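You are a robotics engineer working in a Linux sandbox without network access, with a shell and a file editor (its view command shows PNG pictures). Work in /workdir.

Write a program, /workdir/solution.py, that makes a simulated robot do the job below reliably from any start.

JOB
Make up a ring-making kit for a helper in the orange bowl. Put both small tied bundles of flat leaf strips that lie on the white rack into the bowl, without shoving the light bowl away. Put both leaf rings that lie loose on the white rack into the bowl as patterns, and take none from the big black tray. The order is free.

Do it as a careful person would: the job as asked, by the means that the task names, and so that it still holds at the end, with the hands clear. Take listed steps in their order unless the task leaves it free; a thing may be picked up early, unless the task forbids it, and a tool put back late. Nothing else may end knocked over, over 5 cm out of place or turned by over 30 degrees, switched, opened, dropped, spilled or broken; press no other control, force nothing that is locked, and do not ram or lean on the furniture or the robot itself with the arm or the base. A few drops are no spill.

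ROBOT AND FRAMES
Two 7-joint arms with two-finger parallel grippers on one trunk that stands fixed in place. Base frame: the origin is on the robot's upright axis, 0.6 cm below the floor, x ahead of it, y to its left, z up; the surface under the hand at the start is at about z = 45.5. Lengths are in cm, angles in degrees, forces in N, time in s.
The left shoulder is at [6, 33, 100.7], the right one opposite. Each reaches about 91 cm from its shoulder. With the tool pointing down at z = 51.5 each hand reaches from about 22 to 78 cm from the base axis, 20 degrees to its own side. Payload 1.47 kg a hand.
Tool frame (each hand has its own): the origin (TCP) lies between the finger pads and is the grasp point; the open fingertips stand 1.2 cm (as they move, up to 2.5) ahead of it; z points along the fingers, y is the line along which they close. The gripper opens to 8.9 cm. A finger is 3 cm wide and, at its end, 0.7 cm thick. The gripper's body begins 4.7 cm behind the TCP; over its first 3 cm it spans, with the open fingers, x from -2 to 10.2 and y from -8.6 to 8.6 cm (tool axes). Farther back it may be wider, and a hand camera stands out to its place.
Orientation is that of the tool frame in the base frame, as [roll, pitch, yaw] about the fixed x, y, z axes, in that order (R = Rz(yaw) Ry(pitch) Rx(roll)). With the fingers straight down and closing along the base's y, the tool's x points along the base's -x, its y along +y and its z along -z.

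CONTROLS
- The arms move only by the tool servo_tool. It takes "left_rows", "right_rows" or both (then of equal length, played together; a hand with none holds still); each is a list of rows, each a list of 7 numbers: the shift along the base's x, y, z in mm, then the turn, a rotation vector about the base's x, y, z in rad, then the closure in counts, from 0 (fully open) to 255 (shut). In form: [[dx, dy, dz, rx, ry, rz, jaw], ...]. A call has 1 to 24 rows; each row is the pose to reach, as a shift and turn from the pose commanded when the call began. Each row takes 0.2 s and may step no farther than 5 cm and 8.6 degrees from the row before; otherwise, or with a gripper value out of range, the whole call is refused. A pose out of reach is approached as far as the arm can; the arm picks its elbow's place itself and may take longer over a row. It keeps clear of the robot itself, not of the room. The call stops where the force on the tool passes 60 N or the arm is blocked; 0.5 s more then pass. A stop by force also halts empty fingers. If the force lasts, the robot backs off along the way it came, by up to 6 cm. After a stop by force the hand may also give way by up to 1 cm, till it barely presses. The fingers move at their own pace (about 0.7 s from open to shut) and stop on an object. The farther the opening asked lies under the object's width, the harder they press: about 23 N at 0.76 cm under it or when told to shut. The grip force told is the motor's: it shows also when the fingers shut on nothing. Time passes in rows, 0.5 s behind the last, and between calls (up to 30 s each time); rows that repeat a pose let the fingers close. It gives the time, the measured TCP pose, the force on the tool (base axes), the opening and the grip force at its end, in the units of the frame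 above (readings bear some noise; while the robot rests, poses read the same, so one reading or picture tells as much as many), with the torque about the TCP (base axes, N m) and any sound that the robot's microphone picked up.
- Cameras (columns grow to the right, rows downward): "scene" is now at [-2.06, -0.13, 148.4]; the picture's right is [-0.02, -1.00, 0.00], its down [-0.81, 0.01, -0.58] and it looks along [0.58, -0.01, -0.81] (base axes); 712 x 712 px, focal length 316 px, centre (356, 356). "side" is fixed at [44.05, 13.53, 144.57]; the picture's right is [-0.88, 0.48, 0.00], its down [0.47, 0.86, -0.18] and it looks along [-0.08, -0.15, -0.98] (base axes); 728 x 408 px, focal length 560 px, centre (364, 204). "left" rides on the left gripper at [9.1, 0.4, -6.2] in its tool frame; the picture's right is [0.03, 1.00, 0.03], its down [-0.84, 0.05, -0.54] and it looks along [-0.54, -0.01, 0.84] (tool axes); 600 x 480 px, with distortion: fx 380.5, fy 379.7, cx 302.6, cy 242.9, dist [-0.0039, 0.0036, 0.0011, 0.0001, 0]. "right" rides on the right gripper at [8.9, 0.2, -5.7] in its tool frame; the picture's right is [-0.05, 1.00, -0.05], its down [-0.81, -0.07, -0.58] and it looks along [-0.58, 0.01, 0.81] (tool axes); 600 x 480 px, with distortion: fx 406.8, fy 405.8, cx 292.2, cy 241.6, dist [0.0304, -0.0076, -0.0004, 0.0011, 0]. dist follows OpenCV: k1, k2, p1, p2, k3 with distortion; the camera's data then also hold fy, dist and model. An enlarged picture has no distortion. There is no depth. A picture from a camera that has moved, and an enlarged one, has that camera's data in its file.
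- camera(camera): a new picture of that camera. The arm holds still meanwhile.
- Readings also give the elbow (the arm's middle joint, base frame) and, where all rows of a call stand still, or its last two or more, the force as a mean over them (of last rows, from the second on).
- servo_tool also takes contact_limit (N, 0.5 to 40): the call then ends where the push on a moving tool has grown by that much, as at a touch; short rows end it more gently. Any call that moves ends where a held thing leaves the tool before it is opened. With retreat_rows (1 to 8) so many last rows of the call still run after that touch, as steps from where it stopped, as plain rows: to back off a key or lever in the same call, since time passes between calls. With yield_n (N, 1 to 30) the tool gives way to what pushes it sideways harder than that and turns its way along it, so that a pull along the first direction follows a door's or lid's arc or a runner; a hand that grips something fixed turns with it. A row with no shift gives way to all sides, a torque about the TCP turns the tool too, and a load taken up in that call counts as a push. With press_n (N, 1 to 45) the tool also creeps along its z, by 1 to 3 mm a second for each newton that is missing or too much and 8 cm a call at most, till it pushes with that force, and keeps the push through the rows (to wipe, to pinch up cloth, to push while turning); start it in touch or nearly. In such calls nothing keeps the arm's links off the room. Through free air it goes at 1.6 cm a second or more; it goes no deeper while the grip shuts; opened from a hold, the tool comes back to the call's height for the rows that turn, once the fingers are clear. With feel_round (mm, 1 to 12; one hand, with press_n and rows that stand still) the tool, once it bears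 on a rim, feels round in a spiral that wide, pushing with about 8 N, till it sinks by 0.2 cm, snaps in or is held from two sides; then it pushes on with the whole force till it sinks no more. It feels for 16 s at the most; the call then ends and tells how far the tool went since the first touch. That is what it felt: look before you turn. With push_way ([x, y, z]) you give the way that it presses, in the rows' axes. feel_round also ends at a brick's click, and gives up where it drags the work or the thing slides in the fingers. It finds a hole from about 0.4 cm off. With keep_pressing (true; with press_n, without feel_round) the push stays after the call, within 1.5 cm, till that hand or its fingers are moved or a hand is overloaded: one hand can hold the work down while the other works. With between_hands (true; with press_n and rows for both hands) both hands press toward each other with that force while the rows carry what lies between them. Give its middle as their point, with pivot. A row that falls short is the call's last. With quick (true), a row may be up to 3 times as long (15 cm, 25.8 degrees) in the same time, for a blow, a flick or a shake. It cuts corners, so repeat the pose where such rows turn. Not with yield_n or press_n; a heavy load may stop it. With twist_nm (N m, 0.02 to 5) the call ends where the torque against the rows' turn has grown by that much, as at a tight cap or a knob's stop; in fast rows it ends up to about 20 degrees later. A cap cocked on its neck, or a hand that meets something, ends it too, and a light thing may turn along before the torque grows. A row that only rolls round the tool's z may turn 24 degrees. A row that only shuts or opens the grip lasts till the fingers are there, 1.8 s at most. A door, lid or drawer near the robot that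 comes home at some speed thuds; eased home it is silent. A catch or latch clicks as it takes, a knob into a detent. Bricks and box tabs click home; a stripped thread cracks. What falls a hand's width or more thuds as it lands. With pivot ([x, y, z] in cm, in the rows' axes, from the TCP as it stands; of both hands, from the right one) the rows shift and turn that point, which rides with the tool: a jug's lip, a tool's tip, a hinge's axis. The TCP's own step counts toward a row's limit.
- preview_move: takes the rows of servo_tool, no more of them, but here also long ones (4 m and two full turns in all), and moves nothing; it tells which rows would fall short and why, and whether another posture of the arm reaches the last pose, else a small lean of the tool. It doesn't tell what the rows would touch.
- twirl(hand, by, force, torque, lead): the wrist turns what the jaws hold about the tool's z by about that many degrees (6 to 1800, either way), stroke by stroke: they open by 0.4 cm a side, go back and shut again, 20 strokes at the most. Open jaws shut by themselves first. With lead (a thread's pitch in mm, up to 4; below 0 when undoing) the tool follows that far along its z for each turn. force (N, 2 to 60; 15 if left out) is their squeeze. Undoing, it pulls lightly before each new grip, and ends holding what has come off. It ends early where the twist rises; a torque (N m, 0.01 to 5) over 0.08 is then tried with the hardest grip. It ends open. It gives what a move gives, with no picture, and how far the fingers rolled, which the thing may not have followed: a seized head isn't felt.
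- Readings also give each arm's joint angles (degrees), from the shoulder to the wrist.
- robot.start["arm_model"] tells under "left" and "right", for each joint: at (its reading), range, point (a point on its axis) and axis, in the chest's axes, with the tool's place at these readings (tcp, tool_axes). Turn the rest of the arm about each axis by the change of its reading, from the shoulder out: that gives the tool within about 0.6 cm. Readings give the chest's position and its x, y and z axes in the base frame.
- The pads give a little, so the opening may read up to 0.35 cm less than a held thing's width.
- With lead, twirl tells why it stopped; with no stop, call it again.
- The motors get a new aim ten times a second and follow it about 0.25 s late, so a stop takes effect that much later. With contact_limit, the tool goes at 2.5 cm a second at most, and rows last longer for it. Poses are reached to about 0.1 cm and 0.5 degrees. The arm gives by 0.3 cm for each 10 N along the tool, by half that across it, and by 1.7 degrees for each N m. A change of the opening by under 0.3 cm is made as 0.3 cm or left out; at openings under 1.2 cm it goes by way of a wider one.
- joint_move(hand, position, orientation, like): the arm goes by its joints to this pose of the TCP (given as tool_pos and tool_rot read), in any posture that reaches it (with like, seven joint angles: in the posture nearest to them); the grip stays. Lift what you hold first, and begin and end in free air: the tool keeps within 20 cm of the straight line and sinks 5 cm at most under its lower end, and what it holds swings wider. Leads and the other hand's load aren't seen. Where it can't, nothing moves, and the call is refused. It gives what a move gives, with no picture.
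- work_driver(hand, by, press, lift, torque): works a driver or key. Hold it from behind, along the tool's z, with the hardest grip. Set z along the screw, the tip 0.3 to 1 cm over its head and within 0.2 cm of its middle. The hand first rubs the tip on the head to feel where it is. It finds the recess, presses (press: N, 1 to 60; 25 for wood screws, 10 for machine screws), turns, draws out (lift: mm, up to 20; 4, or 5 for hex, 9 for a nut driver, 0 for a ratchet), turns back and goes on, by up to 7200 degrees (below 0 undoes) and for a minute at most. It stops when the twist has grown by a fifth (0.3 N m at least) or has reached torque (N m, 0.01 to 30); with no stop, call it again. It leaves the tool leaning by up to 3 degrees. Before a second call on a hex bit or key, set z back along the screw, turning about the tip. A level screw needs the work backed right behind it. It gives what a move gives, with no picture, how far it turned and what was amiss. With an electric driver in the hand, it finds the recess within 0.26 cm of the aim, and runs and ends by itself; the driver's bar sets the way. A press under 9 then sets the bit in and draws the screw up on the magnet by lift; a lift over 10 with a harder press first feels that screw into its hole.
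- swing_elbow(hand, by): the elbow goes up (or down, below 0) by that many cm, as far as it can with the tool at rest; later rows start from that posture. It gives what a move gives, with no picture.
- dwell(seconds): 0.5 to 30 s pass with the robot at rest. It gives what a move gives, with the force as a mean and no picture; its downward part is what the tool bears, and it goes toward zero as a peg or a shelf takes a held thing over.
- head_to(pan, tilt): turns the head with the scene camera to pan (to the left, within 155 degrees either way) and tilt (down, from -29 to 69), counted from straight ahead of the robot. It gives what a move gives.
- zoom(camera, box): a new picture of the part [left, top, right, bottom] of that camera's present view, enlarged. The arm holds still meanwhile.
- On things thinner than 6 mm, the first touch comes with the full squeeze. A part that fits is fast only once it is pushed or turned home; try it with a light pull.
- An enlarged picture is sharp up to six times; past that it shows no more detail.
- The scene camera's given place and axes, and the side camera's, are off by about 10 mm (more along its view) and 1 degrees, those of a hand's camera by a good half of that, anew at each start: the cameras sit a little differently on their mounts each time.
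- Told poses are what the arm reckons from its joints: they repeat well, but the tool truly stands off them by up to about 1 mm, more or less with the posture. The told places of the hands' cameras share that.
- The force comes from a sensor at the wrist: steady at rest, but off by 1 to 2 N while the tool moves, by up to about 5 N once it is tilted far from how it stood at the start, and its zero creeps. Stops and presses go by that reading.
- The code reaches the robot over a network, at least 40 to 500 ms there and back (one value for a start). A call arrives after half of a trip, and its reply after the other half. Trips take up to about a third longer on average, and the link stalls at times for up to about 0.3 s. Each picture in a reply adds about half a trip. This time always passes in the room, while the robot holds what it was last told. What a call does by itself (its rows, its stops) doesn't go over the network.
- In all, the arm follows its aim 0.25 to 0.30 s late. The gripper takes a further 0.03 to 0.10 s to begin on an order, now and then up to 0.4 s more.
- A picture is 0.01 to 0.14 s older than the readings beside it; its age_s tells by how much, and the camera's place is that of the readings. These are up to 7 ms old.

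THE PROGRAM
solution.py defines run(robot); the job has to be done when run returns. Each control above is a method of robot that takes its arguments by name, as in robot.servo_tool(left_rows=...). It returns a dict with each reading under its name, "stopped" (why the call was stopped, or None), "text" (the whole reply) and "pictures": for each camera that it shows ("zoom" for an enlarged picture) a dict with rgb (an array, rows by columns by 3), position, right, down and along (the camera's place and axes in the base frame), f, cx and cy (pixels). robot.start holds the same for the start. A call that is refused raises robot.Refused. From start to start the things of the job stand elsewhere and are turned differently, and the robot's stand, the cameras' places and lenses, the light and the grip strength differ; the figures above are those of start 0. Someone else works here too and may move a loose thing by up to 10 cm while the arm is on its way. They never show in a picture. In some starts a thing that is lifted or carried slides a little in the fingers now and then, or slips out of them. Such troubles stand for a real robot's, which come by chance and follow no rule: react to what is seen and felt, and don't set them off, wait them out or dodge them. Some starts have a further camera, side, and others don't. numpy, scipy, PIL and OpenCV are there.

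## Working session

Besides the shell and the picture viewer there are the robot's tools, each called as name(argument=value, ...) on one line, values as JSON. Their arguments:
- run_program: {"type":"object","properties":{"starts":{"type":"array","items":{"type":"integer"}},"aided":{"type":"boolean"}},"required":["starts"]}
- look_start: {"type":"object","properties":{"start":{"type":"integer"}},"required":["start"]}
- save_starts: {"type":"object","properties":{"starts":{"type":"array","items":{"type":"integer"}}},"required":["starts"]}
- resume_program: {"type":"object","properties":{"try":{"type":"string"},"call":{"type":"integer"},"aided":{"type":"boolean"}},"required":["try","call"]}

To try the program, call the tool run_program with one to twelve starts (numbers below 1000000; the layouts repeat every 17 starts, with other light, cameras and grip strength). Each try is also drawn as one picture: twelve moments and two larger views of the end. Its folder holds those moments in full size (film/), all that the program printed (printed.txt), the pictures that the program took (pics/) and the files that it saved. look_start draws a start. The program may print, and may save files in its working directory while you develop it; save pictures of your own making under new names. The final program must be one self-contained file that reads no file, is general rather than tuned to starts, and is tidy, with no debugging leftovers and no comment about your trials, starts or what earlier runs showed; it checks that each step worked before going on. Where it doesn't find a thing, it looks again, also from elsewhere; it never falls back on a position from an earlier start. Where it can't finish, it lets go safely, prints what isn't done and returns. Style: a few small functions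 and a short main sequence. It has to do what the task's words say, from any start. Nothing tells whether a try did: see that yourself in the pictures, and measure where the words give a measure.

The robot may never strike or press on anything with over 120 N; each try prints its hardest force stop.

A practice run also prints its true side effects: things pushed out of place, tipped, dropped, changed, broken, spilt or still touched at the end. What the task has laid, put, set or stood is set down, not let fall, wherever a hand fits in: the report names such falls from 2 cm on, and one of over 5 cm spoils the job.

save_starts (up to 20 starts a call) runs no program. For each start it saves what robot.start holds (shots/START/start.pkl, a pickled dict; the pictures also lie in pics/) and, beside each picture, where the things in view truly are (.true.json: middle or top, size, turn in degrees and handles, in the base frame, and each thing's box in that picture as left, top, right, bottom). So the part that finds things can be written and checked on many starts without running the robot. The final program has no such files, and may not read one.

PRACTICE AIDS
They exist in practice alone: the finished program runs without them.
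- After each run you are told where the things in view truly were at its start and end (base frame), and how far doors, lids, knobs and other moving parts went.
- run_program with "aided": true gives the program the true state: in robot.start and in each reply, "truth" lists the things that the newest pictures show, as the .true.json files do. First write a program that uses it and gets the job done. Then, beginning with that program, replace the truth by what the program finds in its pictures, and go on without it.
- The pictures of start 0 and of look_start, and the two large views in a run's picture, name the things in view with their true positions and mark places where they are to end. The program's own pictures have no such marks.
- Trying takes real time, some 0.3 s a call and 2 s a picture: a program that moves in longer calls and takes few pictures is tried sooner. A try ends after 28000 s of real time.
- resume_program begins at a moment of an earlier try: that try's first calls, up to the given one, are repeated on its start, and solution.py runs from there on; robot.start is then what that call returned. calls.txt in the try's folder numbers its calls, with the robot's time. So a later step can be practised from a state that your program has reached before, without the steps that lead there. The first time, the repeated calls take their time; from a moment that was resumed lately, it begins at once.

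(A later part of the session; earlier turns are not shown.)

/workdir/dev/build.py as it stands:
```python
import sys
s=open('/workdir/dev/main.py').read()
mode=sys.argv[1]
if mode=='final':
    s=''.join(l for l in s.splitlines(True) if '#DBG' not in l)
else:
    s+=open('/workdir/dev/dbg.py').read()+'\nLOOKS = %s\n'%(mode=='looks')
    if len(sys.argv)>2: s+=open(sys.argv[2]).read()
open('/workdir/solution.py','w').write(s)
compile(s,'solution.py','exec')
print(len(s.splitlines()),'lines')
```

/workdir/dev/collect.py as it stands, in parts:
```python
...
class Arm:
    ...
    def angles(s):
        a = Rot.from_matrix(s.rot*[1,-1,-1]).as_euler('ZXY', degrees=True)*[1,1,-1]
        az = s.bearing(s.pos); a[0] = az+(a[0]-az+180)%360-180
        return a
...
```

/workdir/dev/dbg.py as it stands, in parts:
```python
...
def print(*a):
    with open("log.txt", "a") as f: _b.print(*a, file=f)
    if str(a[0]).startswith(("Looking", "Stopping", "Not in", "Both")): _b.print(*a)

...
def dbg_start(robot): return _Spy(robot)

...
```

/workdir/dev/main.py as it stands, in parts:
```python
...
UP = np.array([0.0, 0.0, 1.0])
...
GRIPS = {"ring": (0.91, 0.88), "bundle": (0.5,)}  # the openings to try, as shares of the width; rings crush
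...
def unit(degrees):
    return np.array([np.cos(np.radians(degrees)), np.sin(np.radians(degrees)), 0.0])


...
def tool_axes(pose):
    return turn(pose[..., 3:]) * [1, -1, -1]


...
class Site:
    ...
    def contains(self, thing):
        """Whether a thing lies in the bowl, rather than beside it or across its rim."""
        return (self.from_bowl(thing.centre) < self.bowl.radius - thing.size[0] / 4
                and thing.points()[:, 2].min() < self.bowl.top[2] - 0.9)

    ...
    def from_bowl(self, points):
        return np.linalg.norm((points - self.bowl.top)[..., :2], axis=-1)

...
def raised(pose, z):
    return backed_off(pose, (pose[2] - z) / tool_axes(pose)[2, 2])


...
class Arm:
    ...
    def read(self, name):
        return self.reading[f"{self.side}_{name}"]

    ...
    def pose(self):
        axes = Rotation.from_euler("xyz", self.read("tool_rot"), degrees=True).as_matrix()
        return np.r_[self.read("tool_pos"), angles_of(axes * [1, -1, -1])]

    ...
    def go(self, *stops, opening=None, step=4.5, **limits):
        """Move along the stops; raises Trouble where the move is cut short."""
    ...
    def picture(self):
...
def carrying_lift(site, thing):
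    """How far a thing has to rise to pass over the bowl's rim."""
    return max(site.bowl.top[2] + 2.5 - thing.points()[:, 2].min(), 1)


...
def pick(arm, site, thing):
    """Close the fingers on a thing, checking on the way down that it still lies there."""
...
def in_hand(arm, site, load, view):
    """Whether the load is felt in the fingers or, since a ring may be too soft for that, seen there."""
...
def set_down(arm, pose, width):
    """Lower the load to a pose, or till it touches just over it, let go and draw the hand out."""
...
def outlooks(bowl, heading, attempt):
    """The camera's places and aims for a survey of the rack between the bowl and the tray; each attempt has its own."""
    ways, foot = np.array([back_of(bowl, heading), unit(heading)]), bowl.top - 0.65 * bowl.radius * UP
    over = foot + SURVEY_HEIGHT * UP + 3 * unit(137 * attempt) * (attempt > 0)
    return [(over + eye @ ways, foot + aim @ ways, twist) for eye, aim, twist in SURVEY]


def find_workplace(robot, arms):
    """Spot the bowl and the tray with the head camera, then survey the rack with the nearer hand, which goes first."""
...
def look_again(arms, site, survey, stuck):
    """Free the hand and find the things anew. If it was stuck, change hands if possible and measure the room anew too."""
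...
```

```bash
cd /workdir; cat > dev/exp_shuttle.py <<'E'


# TEST only: carry things to and fro
def run(robot):
    robot = dbg_start(robot)
    arms = [Arm(robot, "left"), Arm(robot, "right")]
    site = find_workplace(robot, arms); arm, bowl = arms[0], site.bowl
    def rel(kind):
        t = robot.camera(camera=arm.side)["truth"]
        u = min((u for u in t if u["name"] == ("leaf ring" if kind == "ring" else "fresh strip bundle")), key=lambda u: np.linalg.norm(u["centre"] - arm.pose[:3]), default=None)
        return "%.1f" % ((u["centre"] - arm.pose[:3]) @ tool_axes(arm.pose))[2] if u else "?"
    for kind, share, step, moves in PLAN:
        GRIPS[kind] = (share, share - 0.03)
        s = [kind, share, step]
        try:
            thing = min((t for t in site.things if t.kind == kind and not site.contains(t)), key=lambda t: site.from_bowl(t.centre) + t.angles[1], default=None)
            if thing is None: continue
            load = pick(arm, site, thing)
            s += ["side" * bool(thing.angles[1]), "%.2f/%.1f" % (arm.read("opening"), arm.read("grip_force"))]
            up = raised(arm.pose, arm.pose[2] + carrying_lift(site, load.thing))
            try: arm.go(up, step=1.5)
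            except Trouble: s += ["L"]; arm.go(up, step=1.5)
            s += [rel(kind)]
            far = up + np.r_[16 * site.back, 0, 0, 0] if kind == "ring" else up + np.r_[10 * site.back + 6 * unit(site.heading) + 10 * UP, 0, 0, 0]
            for k in range(moves):
                try: arm.go([far, up][k % 2], step=step)
                except Trouble as t:
                    s += ["L%d" % k]
                    if not in_hand(arm, site, load, arm.picture()):
                        s += ["LOST j", arm.read("joint angles")[4:6]]; raise
                if k % 8 == 7: s += ["%s(%.1f)" % (rel(kind), arm.read("grip_force"))]
            arm.go(up); set_down(arm, load.pose, load.thing.size[1]); site.things.append(load.thing)
        except Trouble as t:
            s += [str(t)[:16]]
            with contextlib.suppress(Trouble): look_again(arms, site, outlooks(bowl, site.heading, 1), False)
        _b.print(*s)

PLAN = 2 * [("ring", 0.91, 3, 16), ("ring", 0.91, 1.5, 16), ("ring", 0.875, 3, 16)] + [("bundle", 0.5, 3, 24)]
E
python3 dev/build.py dbg dev/exp_shuttle.py
```

```text
1286 lines
```

run_program(starts=[113,114,19,108], aided=true)

```text
start 113: the program ran to its end; ended at 868 s after 492 calls; force stops 0; side effects: bench bundle was dropped, not set down; stray ring was dropped, not set down; stray ring was dropped, not set down; fresh strip bundle was let fall 11 cm into its place; leaf ring was let fall 8 cm into its place; leaf ring was let fall 8 cm into its place; picture: runs/058_start113/film.png
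truly, at the start (base frame, cm): fresh strip bundle middle [35.5, -7.1, 44.2], turned -6.0 degrees; orange bowl middle [37.8, 17.6, 45.9], turned -90.0 degrees; fresh strip bundle middle [43.7, 1.4, 44.2], turned -15.0 degrees; leaf ring middle [51.8, -8.1, 44.6], turned -82.0 degrees; leaf ring middle [64.8, -7.6, 44.7], turned -95.0 degrees; leaf strip middle [63.7, 17.9, 53.8], turned -125.0 degrees; leaf strip middle [60.6, 20.6, 51.2], turned -93.0 degrees; leaf strip middle [67.2, 17.9, 54.2], turned -74.0 degrees; leaf strip middle [67.8, 24.3, 54.0], turned -89.0 degrees; leaf strip middle [67.8, 25.8, 53.8], turned -72.0 degrees; leaf strip middle [64.9, 30.3, 53.5], turned -91.0 degrees; leaf strip middle [68.3, 27.5, 54.2], turned -116.0 degrees; leaf strip middle [62.1, 28.8, 51.1], turned -86.0 degrees; leaf strip middle [69.2, 16.5, 53.4], turned -174.0 degrees; leaf strip middle [70.5, 19.2, 53.9], turned -108.0 degrees; leaf ring middle [51.5, -32.5, 51.0], turned -11.0 degrees
truly, at the end (base frame, cm): fresh strip bundle middle [35.5, -7.1, 44.2], turned -6.0 degrees; orange bowl middle [37.8, 17.6, 45.9], turned -90.0 degrees; fresh strip bundle middle [49.7, -3.0, 44.4], turned -33.0 degrees; leaf ring middle [68.8, -8.1, 44.6], turned -102.0 degrees; leaf ring middle [73.3, -12.8, 44.8], turned 57.0 degrees; leaf ring middle [64.1, -27.7, 51.4], turned 79.0 degrees; leaf ring middle [52.0, -24.1, 48.5], turned -162.0 degrees; leaf ring middle [51.5, -18.1, 47.9], turned 84.0 degrees; leaf ring middle [44.0, -20.0, 50.1], turned 168.0 degrees; leaf ring middle [51.5, -32.5, 51.0], turned -11.0 degrees; leaf ring middle [55.8, -29.5, 48.8], turned -128.0 degrees; leaf ring middle [63.0, -25.4, 48.3], turned -125.0 degrees; leaf ring middle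 [65.9, -22.8, 48.7], turned 49.0 degrees; leaf ring middle [47.3, -23.0, 48.5], turned 37.0 degrees; leaf ring middle [50.7, -28.4, 48.7], turned 116.0 degrees; leaf ring middle [62.7, -19.7, 47.0], turned 21.0 degrees
ring 0.91 3  3.69/1.3 1.5 L4 LOST j [20.8, 44.7] stopped in row 6
ring 0.91 1.5  3.63/1.5 2.2 L0 L2 L4 L6 2.6(0.6) L8 L10 L12 L14 3.3(0.9)
ring 0.875 3  3.53/0.8 1.8 L0 L2 L4 L6 2.4(0.6) L8 L10 L12 L14 3.7(1.1)
ring 0.91 3  3.72/2.1 2.3 L0 L2 L4 L6 2.6(1.4) L8 L10 L11 L12 L14 2.5(1.6)
ring 0.91 1.5  3.69/1.2 1.6 L0 L2 L4 L6 2.0(0.6) L8 L10 L12 L14 2.6(0.9)
ring 0.875 3  3.63/2.6 2.3 L0 L2 L4 L6 2.3(1.9) L8 L10 L12 L14 LOST j [5.6, 43.9] stopped in row 6
bundle 0.5 3  3.32/18.8 1.6 3.3(19.3) 3.4(19.0) L18 LOST j [-59.2, 39.7] stopped in row 6

start 114: the program ran to its end; ended at 660 s after 443 calls; force stops 0; side effects: stray ring was dropped, not set down; leaf ring was let fall 8 cm into its place; picture: runs/058_start114/film.png
truly, at the start (base frame, cm): fresh strip bundle middle [38.5, -10.1, 45.7], turned 6.0 degrees; orange bowl middle [37.9, 13.0, 47.5], turned -91.0 degrees; fresh strip bundle middle [38.7, -0.2, 45.7], turned -12.0 degrees; leaf ring middle [52.6, -12.7, 46.1], turned -100.0 degrees; leaf ring middle [67.8, -11.0, 46.2], turned -91.0 degrees; leaf strip middle [64.9, 14.8, 55.7], turned -121.0 degrees; leaf strip middle [68.5, 21.7, 55.9], turned -85.0 degrees; leaf strip middle [68.3, 14.9, 56.0], turned -70.0 degrees; leaf strip middle [68.7, 25.0, 56.2], turned -112.0 degrees; leaf strip middle [68.3, 23.3, 55.7], turned -68.0 degrees; leaf strip middle [65.1, 27.5, 55.4], turned -87.0 degrees; leaf strip middle [74.1, 22.8, 57.2], turned -121.0 degrees; leaf strip middle [71.6, 16.6, 55.8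], turned -104.0 degrees; leaf strip middle [74.7, 17.8, 57.1], turned -120.0 degrees; leaf strip middle [70.3, 25.9, 55.5], turned -28.0 degrees; leaf strip middle [70.5, 13.7, 55.3], turned -170.0 degrees
truly, at the end (base frame, cm): fresh strip bundle middle [38.5, -10.1, 45.7], turned 6.0 degrees; orange bowl middle [37.9, 13.0, 47.5], turned -91.0 degrees; fresh strip bundle middle [39.0, -0.4, 46.2], turned -21.0 degrees; leaf ring middle [80.2, -12.5, 46.3], turned -36.0 degrees; leaf ring middle [57.4, -7.6, 46.2], turned 88.0 degrees; leaf ring middle [55.2, -22.5, 49.4], turned 89.0 degrees; leaf ring middle [68.6, -31.3, 53.0], turned 83.0 degrees; leaf ring middle [56.1, -28.5, 50.1], turned -157.0 degrees; leaf ring middle [47.7, -25.0, 51.7], turned 172.0 degrees; leaf ring middle [51.3, -27.8, 50.0], turned 41.0 degrees; leaf ring middle [60.4, -33.7, 50.4], turned -124.0 degrees; leaf ring middle [56.3, -37.1, 52.6], turned -7.0 degrees; leaf ring middle [70.1, -26.2, 50.3], turned 53.0 degrees; leaf ring middle [67.4, -29.1, 49.8], turned -121.0 degrees; leaf ring middle [55.1, -33.0, 50.2], turned 121.0 degrees; leaf ring middle [66.7, -23.3, 48.5], turned 25.0 degrees
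ring 0.91 3  3.72/0.9 1.4 1.4(0.9) 1.5(0.8)
ring 0.91 1.5  3.72/1.4 1.5 1.6(1.6) L11 LOST j [0.7, 46.2] stopped in row 1
ring 0.875 3  3.56/1.9 2.0 L0 L1 LOST j [16.6, 13.2] stopped in row 4
ring 0.91 3 side 3.72/1.7 L 8.2 L0 LOST j [38.4, 42.8] the right arm fe
ring 0.91 1.5  3.72/2.3 1.3 L0 L2 L4 L6 1.4(1.7) L8 L10 L12 L14 1.4(1.5)
ring 0.875 3  3.60/2.4 1.1 L0 L2 L4 L6 1.2(1.8) L8 L10 L12 L14 1.2(2.1)
bundle 0.5 3  3.56/27.3 2.5 L5 LOST j [-16.2, 17.8] stopped in row 6

start 19: the program ran to its end; ended at 610 s after 427 calls; force stops 0; side effects: stray ring was dropped, not set down; leaf ring was let fall 8 cm into its place; picture: runs/058_start19/film.png
truly, at the start (base frame, cm): fresh strip bundle middle [37.8, -11.3, 44.9], turned 6.0 degrees; orange bowl middle [38.8, 11.8, 46.7], turned -100.0 degrees; fresh strip bundle middle [50.6, -2.5, 44.9], turned 1.0 degrees; leaf ring middle [54.0, -10.8, 45.2], turned -73.0 degrees; leaf ring middle [68.3, -8.7, 45.3], turned -89.0 degrees; leaf strip middle [64.5, 16.7, 55.2], turned -119.0 degrees; leaf strip middle [60.9, 18.9, 52.5], turned -87.0 degrees; leaf strip middle [67.6, 24.1, 55.4], turned -83.0 degrees; leaf strip middle [67.8, 16.7, 55.5], turned -68.0 degrees; leaf strip middle [64.1, 29.7, 54.9], turned -85.0 degrees; leaf strip middle [67.4, 25.6, 55.2], turned -66.0 degrees; leaf strip middle [67.7, 27.4, 55.7], turned -110.0 degrees; leaf strip middle [61.5, 28.0, 52.6], turned -80.0 degrees; leaf strip middle [71.0, 18.6, 55.4], turned -101.0 degrees; leaf strip middle [69.9, 15.5, 54.8], turned -168.0 degrees; leaf strip middle [69.3, 28.3, 55.1], turned -26.0 degrees
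truly, at the end (base frame, cm): fresh strip bundle middle [37.8, -11.3, 44.9], turned 6.0 degrees; orange bowl middle [38.8, 11.8, 46.7], turned -100.0 degrees; fresh strip bundle middle [50.6, -2.5, 44.9], turned 1.0 degrees; leaf ring middle [72.9, -12.5, 45.5], turned 154.0 degrees; leaf ring middle [67.3, -9.0, 45.3], turned -95.0 degrees; leaf strip middle [57.0, 3.6, 43.7], turned 3.0 degrees; leaf strip middle [64.5, 0.8, 44.1], turned -28.0 degrees; leaf strip middle [63.8, -9.9, 43.6], turned -19.0 degrees; leaf ring middle [56.2, -20.5, 48.5], turned 91.0 degrees; leaf ring middle [45.2, -20.6, 47.8], turned -117.0 degrees; leaf ring middle [49.8, -21.2, 47.6], turned -135.0 degrees; leaf ring middle [48.8, -23.3, 50.8], turned 174.0 degrees; leaf strip middle [66.1, 5.0, 44.5], turned 8.0 degrees; leaf strip middle [68.5, -3.5, 43.6], turned -1.0 degrees; leaf strip middle [68.1, 2.7, 43.8], turned -7.0 degrees; leaf ring middle [43.8, -23.9, 49.8], turned 67.0 degrees
ring 0.91 3  3.67/2.0 1.6 1.6(1.2) L8 LOST j [11.0, 48.3] stopped in row 6
ring 0.91 1.5  3.46/1.0 2.2 L0 L2 L4 L6 2.8(1.2) L8 L10 L12 L14 4.0(1.9)
ring 0.875 3  3.31/2.2 2.0 L0 L2 L4 L6 3.0(1.7) L8 L10 L12 L14 3.0(1.8)
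ring 0.91 3  3.49/1.4 1.8 L0 L2 L4 L6 1.9(1.8) L8 L10 L12 L14 1.9(0.9)
ring 0.91 1.5  3.46/1.7 1.9 L0 L2 L4 L6 1.9(1.3) L8 L10 L12 L14 1.9(1.1)
ring 0.875 3  3.53/3.0 1.9 L0 L2 L4 L6 1.9(3.6) L8 L10 L12 L14 1.9(3.1)
bundle 0.5 3  3.38/22.5 1.4 2.4(22.6) 2.3(23.2) 2.6(22.3)

start 108: the program ran to its end; ended at 669 s after 378 calls; force stops 0; side effects: fresh strip bundle was let fall 4 cm into its place; picture: runs/058_start108/film.png
truly, at the start (base frame, cm): fresh strip bundle middle [35.9, -8.3, 41.8], turned -4.0 degrees; orange bowl middle [35.7, 13.8, 43.5], turned -89.0 degrees; fresh strip bundle middle [37.5, -0.9, 41.8], turned -179.0 degrees; leaf ring middle [49.3, -8.0, 42.1], turned -103.0 degrees; leaf ring middle [62.8, -6.5, 42.2], turned -89.0 degrees; leaf ring middle [40.1, -24.6, 48.4], turned 6.0 degrees; leaf ring middle [38.7, -31.1, 49.2], turned -160.0 degrees; leaf ring middle [45.6, -30.5, 47.5], turned 170.0 degrees; leaf ring middle [44.7, -19.7, 47.1], turned 173.0 degrees; leaf ring middle [40.2, -20.2, 46.3], turned 66.0 degrees; leaf ring middle [37.7, -27.1, 46.2], turned -146.0 degrees; leaf ring middle [52.7, -30.4, 47.9], turned -6.0 degrees; leaf ring middle [42.0, -27.5, 45.4], turned 10.0 degrees; leaf ring middle [42.9, -22.3, 45.3], turned 23.0 degrees; leaf ring middle [48.1, -22.1, 45.6], turned 42.0 degrees; leaf strip middle [56.2, 18.6, 48.8], turned -88.0 degrees
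truly, at the end (base frame, cm): 
ring 0.91 3  3.20/1.1 1.7 1.6(1.2) L8 1.8(0.8)
ring 0.91 1.5  3.20/1.2 1.6 1.6(0.8) L14 1.7(0.8)
ring 0.875 3  3.16/0.6 1.8 2.7(0.7) 3.2(0.6)
ring 0.91 3  3.16/1.8 1.8 1.8(1.6) L15 2.1(1.3)
ring 0.91 1.5  3.24/0.8 1.7 L0 L2 L4 L6 1.8(0.4) L8 L10 L12 L14 1.9(0.4)
ring 0.875 3  3.08/0.4 2.1 2.0(1.0) 2.0(1.5)
bundle 0.5 3  3.08/26.5 1.6 2.4(27.3) 2.9(26.6) 3.5(26.8) stopped in row 1
```

```bash
cd /workdir; ls; ls dev; diff dev/main.py dev/main_v8.py && echo same; wc -l dev/main.py; sed -n 1,330p dev/main.py
```

```text
cache
dev
pics
runs
shots
solution.py
start0
tools_show.py
base.py
build.py
cam.py
clouds.py
collect.py
data.py
dbg.py
drops.py
ed.py
exp_113.py
exp_48.py
exp_close.py
exp_corner.py
exp_lift.py
exp_one.py
exp_rep.py
exp_shuttle.py
exp_turn.py
exp_wall.py
fake.py
falls.py
final_v1.py
final_v2.py
gap.py
gap2.py
gap3.py
gap4.py
held.py
load.py
main.py
main_v1.py
main_v2.py
main_v3.py
main_v4.py
main_v5.py
main_v6.py
main_v7.py
main_v8.py
mont.py
onrim.py
p1.py
p1_old.py
p2.py
redetect.py
remeasure.py
resid.py
rg2.py
ringgrips.py
rl.py
sizes.py
sizes2.py
slides.py
strip.py
strips.py
stub.py
t1.py
t10.py
t11.py
t2.py
t3.py
t4.py
t5.py
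t6.py
t7.py
t8.py
t9.py
tallmaps.py
trayplot.py
vis.py
same
1191 dev/main.py
"""Put the two loose leaf rings and the two tied strip bundles into the orange bowl.

Lengths are in cm and angles in degrees, in the base frame. A tool pose is
[x, y, z, heading, roll, pitch]: heading is where the hand's camera stands out to,
roll tilts the closing line, and pitch swings the fingers toward the heading.
"""
import contextlib
import copy
import itertools
from dataclasses import dataclass, replace

import cv2
import numpy as np
from scipy import ndimage
from scipy.optimize import least_squares, minimize
from scipy.spatial.transform import Rotation

UP = np.array([0.0, 0.0, 1.0])
FULL_OPENING, TRUNK_RADIUS = 8.89, 17.0
EASY_POSTURE = [-18, 0, 0, 140, 0, 40, -118]
HOVER = 6.5  # how far before a grip the hand slows down
CAMERA_ON_TOOL, CAMERA_AIM = np.array([9.0, 0.0, -6.0]), 24.0  # aimed a little beside the fingers
SURVEY_HEIGHT = 39.0
# Camera place and aim, from the bowl toward the rack's back and toward the tray, and the wrist's twist.
SURVEY = [((3, -6), (2, -7), 80), ((-2, 0), (0, -2), 130), ((-2, 11), (0, 8), 95), ((0, 23), (2, 20), 60),
          ((6, 33), (7, 24), 110), ((12, 22), (12, 20), 135), ((12, 7), (12, 4), 100), ((17, -2), (17, 1), 75),
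          ((22, 10), (26, 13), 55), ((25, 21), (30, 19), 45), ((22, 33), (27, 23), 70)]
# Length, width and height of the things, for a bowl of 10 cm radius.
SIZES = {"ring": np.array([4.0, 4.0, 3.35]), "bundle": np.array([16.8, 3.65, 2.65])}
SHAPES = {"ring": np.array([(np.cos(a), np.sin(a), z) for a in np.arange(18) * np.pi / 9 for z in (-1, 1)]),
          "bundle": np.array(list(itertools.product(np.linspace(-1, 1, 25), (-1, 0, 1), (-1, 1))))}
# The bowl's inside: radii as shares of the rim's radius, and heights as shares of the rim's height.
BOWL_PROFILE = (0.39, 0.53, 0.68, 0.74, 0.96), (0.115, 0.185, 0.28, 0.345, 1.0)
GRIPS = {"ring": (0.91, 0.88), "bundle": (0.5,)}  # the openings to try, as shares of the width; rings crush
HARDEST_GRIP, SLIDING_PUSH = {"ring": 10, "bundle": 60}, {"ring": 2, "bundle": 5}  # in N
HOPELESS = 40  # the cost from which on a pose is not tried
WANTED, PATIENCE = 2, 6  # things of each kind; further tries for one of them


class Trouble(Exception):
    """A step did not work out."""


class OutOfReach(Trouble):
    """This hand finds no way to a thing."""


class FellShort(Trouble):
    """The arm did not get where it was sent."""


# ---------------------------------------------------------------- geometry

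def unit(degrees):
    return np.array([np.cos(np.radians(degrees)), np.sin(np.radians(degrees)), 0.0])


def bearing(vector):
    return np.degrees(np.arctan2(vector[..., 1], vector[..., 0]))


def wrap(degrees):
    return (degrees + 180) % 360 - 180


def turn(angles):
    return Rotation.from_euler("ZXY", np.asarray(angles) * [1, 1, -1], degrees=True).as_matrix()


def angles_of(turns):
    return Rotation.from_matrix(turns).as_euler("ZXY", degrees=True) * [1, 1, -1]


def tool_axes(pose):
    return turn(pose[..., 3:]) * [1, -1, -1]


def tip_lead(opening):
    """How far the fingertips stand ahead of the TCP."""
    return np.interp(opening, [0, 2, 3.7, 5.4, 6.8, 8.9], [2.45, 2.5, 2.4, 2.2, 1.9, 1.2])


def lattice(*axes):
    return np.stack(np.meshgrid(*axes, indexing="ij"), -1).reshape(-1, len(axes))


# ---------------------------------------------------------------- pictures

class View:
    """A picture without lens distortion, with the pose of its camera."""

    def __init__(self, picture):
        self.lens = np.array([[picture["f"], 0, picture["cx"]],
                              [0, picture.get("fy", picture["f"]), picture["cy"]], [0, 0, 1.0]])
        distortion = np.array(picture.get("dist", np.zeros(5)), float)
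        rgb = np.ascontiguousarray(picture["rgb"], np.uint8)
        self.rgb = cv2.undistort(rgb, self.lens, distortion)
        self.valid = cv2.undistort(np.full(rgb.shape[:2], 255, np.uint8), self.lens, distortion) // 255
        self.told_eye = np.array(picture["position"], float)
        self.told_turn = Rotation.from_matrix(np.array([picture[k] for k in ("right", "down", "along")]).T)
        self.remount(np.zeros(6))

    def remount(self, error):
        self.eye = self.told_eye + self.told_turn.apply(error[:3])
        self.axes = (self.told_turn * Rotation.from_rotvec(error[3:], degrees=True)).as_matrix()

    def mask_fingers(self, pose, opening):
        for side in (-1, 1):
            corners = [[x, side * (opening / 2 + y), tip_lead(opening) - back] for x in (-1.8, 1.8)
                       for y, back in ((-0.4, -0.4), (1.2, -0.4), (1.9, 3.5), (4, 5), (-0.4, 5))]
            pixels = self.project(pose[:3] + corners @ tool_axes(pose).T)
            cv2.fillConvexPoly(self.valid, cv2.convexHull(pixels.astype(np.int32)), 0)

    def white(self):
        """The colour cast, from the palest pixels."""
        pixels = self.rgb[self.rgb.max(2) < 250].astype(float)
        pale = np.median(pixels[pixels.min(1) >= np.percentile(pixels.min(1), 92)], 0) + 1
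        return pale / pale.mean()

    def classify(self, white):
        rgb = cv2.GaussianBlur((self.rgb / white).astype(np.float32), (0, 0), 0.9)
        red, green, blue = cv2.split(rgb)
        hue, saturation, value = cv2.split(cv2.cvtColor(rgb, cv2.COLOR_RGB2HSV))
        self.greenness = (green - 0.75 * red - 0.25 * blue) / (green + 15)
        self.redness = red - green
        self.orange = (hue > 12) & (hue < 52) & (saturation > 0.55) & (value > 55)
        self.light = np.log(rgb.mean(2) + 20)
        self.layers = np.dstack([np.clip(self.greenness, 0, 0.13), self.valid])

    def discount_bowl(self, bowl):
        """Inside the rim, where the light turns leaves brown, count what is not orange as leaf."""
        rim = bowl.top + SHAPES["ring"] * [bowl.radius - 0.4, bowl.radius - 0.4, 0]
        inside = filled(self.project(rim), self.valid.shape) > 0
        if np.sum(inside & self.orange) > 100:
            share = self.redness[inside] / np.median(self.redness[inside & self.orange])
            self.layers[inside, 0] = np.clip(0.2 * (0.7 - share), 0, 0.11)

    def project(self, points):
        pixels = (points - self.eye) @ self.axes @ self.lens.T
        return pixels[..., :2] / np.maximum(pixels[..., 2:], 0.3)

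    def rays(self, pixels):
        rays = np.c_[pixels, np.ones(len(pixels))] @ np.linalg.inv(self.lens).T @ self.axes.T
        return rays / np.linalg.norm(rays, axis=1, keepdims=True)

    def on_level(self, pixels, z):
        rays = self.rays(pixels)
        return self.eye + rays * ((z - self.eye[2]) / np.minimum(rays[:, 2], -0.05))[:, None]

    def level_map(self, z):
        """The homography from x, y at height z to pixels."""
        return self.lens @ self.axes.T @ np.c_[np.eye(3)[:, :2], z * UP - self.eye]


def sample(image, pixels):
    return cv2.remap(np.asarray(image, np.float32), pixels.astype(np.float32), None, cv2.INTER_LINEAR)


def filled(pixels, shape):
    """A mask of the convex hull of some pixels."""
    return cv2.fillConvexPoly(np.zeros(shape, np.uint8), cv2.convexHull((16 * pixels).astype(np.int32)), 1, shift=4)


def blend(views, images, points):
    """The mean of the views' images at a grid of points."""
    total = count = 0
    for view, image in zip(views, images):
        pixels = view.project(points)
        seen = sample(view.valid, pixels)
        total, count = total + seen * sample(image, pixels), count + seen
    return total / np.maximum(count, min(len(views), 1.5))


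def level_grid(centre, reach, cell, heading=0.0):
    """Points round a centre; the first index runs along the heading, the second to its left."""
    steps = np.arange(-round(reach / cell), round(reach / cell) + 1) * cell
    return centre + steps[:, None, None] * unit(heading) + steps[None, :, None] * unit(heading + 90)


def mount_error(views):
    """The shift and turn of a hand's camera that make its pictures agree with one another."""
    sift = cv2.SIFT_create(2500, contrastThreshold=0.015)
    found = [(v, *sift.detectAndCompute(cv2.cvtColor(v.rgb, cv2.COLOR_RGB2GRAY), v.valid)) for v in views]
    pairs = []
    for (a, keys_a, looks_a), (b, keys_b, looks_b) in itertools.combinations(found, 2):
        if 4 < np.linalg.norm(a.eye - b.eye) < 28 and min(len(keys_a), len(keys_b)) > 10:
            matches = [keys_a[m.queryIdx].pt + keys_b[m.trainIdx].pt
                       for m, other in cv2.BFMatcher().knnMatch(looks_a, looks_b, k=2)
                       if m.distance < 0.75 * other.distance]
            pairs.append((a, b, np.reshape(matches, (-1, 4))))

    def misses(error):
        for view in views:
            view.remount(error)
        out = [0.5 * error]
        for a, b, pixels in pairs:
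            normals = np.cross(a.rays(pixels[:, :2]), b.eye - a.eye)
            out.append(400 * np.sum(normals * b.rays(pixels[:, 2:]), 1) / np.linalg.norm(normals, axis=1))
        return np.concatenate(out)

    error = np.zeros(6)
    for scale in (8, 3, 1):
        error = least_squares(misses, error, loss="cauchy", f_scale=scale).x
    return error


# ---------------------------------------------------------------- the bowl and the workplace

@dataclass
class Bowl:
    top: np.ndarray  # the middle of the rim
    radius: float


def orange_outlines(view):
    mask = cv2.morphologyEx(view.orange.astype(np.uint8), cv2.MORPH_OPEN, np.ones((3, 3)))
    return [c[:, 0] for c in cv2.findContours(mask, cv2.RETR_EXTERNAL, cv2.CHAIN_APPROX_NONE)[0] if len(c) > 60]


def spot_bowl(view, z):
    """The roundest orange patch of a bowl's size in a head picture, put at height z."""
    best, best_fill = None, 0.65
    for outline in orange_outlines(view):
        flat = view.on_level(outline, z)[:, :2].astype(np.float32)
        centre, radius = cv2.minEnclosingCircle(flat)
        fill = cv2.contourArea(flat) / (np.pi * radius ** 2)
        if 6.5 < radius < 13 and np.hypot(*centre) < 100 and fill > best_fill:
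            best, best_fill = Bowl(np.r_[centre, z], radius), fill
    return best


def back_of(bowl, heading):
    """The direction along the tray's rim that leads away from the robot."""
    along = unit(heading + 90)
    return along if along @ bowl.top > 0 else -along


def spot_tray(view, bowl):
    """A point on the tray's near rim, and the heading across it: a long dark band
    with the pale rack before it and nothing but leaves behind it."""
    cell, reach = 0.5, 70
    grey = view.greenness < 0.05
    bright = np.percentile(sample(view.light, view.project(level_grid(bowl.top, 22, cell))), 93)
    cues = [grey & (view.light > bright - 0.5) & (view.greenness > -0.04), grey & (view.light < bright - 0.7),
            np.clip((view.greenness - 0.035) / 0.08, 0, 1)]
    across, gaps = np.arange(0, reach, cell), np.arange(14, 44, cell)

    def band(cue, start, end):
        return np.array([cue[(across >= gap + start) & (across < gap + end)].mean() for gap in gaps])

    best = (-np.inf, None, None)
    for heading in range(0, 360, 2):
        along = np.arange(-8, 36, cell)[:, None] * back_of(bowl, heading)
        pixels = view.project(bowl.top + across[:, None, None] * unit(heading) + along)
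        pale, dark, leaf = (sample(cue, pixels).mean(1) for cue in cues)
        score = band(pale, -9, -3) * band(dark, 0, 1) * np.maximum(band(leaf - 3 * pale, 2, 26), 0) ** 2
        if score.max() > best[0]:
            best = (score.max(), bowl.top + gaps[np.argmax(score)] * unit(heading), heading)
    return best[1:]


def fit_bowl(views, guess, known_size=False):
    """The rim's circle from the edges of the orange patches; None if too little of it shows."""
    edges = []
    for view in views:
        inner = cv2.erode(view.valid, np.ones((7, 7)), borderValue=0)
        patches = [o for o in orange_outlines(view) if cv2.contourArea(o) > 1500 and
                   np.linalg.norm(view.on_level(o, guess.top[2]).mean(0) - guess.top) < 18]
        if patches:
            pixels = np.concatenate(patches)
            hull = cv2.polylines(np.zeros_like(inner), [cv2.convexHull(pixels)], True, 1, 5)
            edges.append((view, pixels[(inner * hull)[pixels[:, 1], pixels[:, 0]] > 0]))
    if sum(len(pixels) for _, pixels in edges) < 80:
        return None
    start = np.r_[guess.top, guess.radius]

    def spokes(free):
        circle = np.r_[free, start[len(free):]]
        return np.concatenate([v.on_level(pixels, circle[2]) for v, pixels in edges]) - circle[:3], circle

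    def misses(free):
        lines, circle = spokes(free)
        return np.linalg.norm(lines, axis=1) - circle[3]

    def arc(free):
        return 10 * len(np.unique(bearing(spokes(free)[0][abs(misses(free)) < 0.35]) // 10))

    free = start[:2 if known_size else 4]
    for scale in (3, 0.6, 0.15):
        free = least_squares(misses, free, loss="cauchy", f_scale=scale).x
    circle = spokes(free)[1]
    if arc(free) >= 100 and 7 < circle[3] < 13:
        return Bowl(circle[:3], circle[3])
    return guess if known_size and arc(start) >= 60 else None


def rack_height(views, centre, bowl):
    """The level under the bowl's rim at which the rack's bars coincide in all views."""
    bars = [v.light - cv2.GaussianBlur(v.light, (0, 0), 10) for v in views]
    levels = bowl.top[2] - np.arange(3.5, 10, 0.08)
    return max(levels, key=lambda z: np.var(blend(views, bars, level_grid(np.r_[centre[:2], z], 12, 0.2))))


def stereo_heights(view, others, floor):
    """The height of what each pixel of the halved view shows; NaN where the others don't confirm it."""
    def halved(image):
        return cv2.resize(image.astype(np.float32), None, fx=0.5, fy=0.5, interpolation=cv2.INTER_AREA)

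    def mean(image):
        return cv2.blur(image, (5, 5))

    half = np.array([[0.5, 0, -0.25], [0, 0.5, -0.25], [0, 0, 1]])
    own = halved(view.light) - 4
    own_mean, own_spread = mean(own), mean(own * own) - mean(own) ** 2
    layers = [(other, halved(other.light) - 4, halved(other.valid)) for other in others]
    best, heights = np.full_like(own, 0.6), np.full_like(own, np.nan)
    for z in floor + SURVEY_HEIGHT - 1 / np.linspace(1 / (SURVEY_HEIGHT + 1), 1 / (SURVEY_HEIGHT - 19), 100):
        first = second = np.zeros_like(own)
        for other, *images in layers:
            warp = half @ other.level_map(z) @ np.linalg.inv(half @ view.level_map(z))
            light, seen = (cv2.warpPerspective(image, warp, own.shape[::-1], flags=cv2.INTER_LINEAR | cv2.WARP_INVERSE_MAP)
                           for image in images)
            level = mean(light)
            likeness = 2 * (mean(light * own) - level * own_mean) / (mean(light * light) - level ** 2 + own_spread + 1e-4)
            likeness *= mean(seen) > 0.99
            first, second = np.maximum(first, likeness), np.maximum(second, np.minimum(first, likeness))
        score = mean(first + second) / 2 + (0.15 if abs(z - floor) < 0.4 else 0)
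        heights[score > best] = z
        best = np.maximum(best, score)
    return np.where(mean(halved(view.valid)) > 0.99, heights, np.nan)
```

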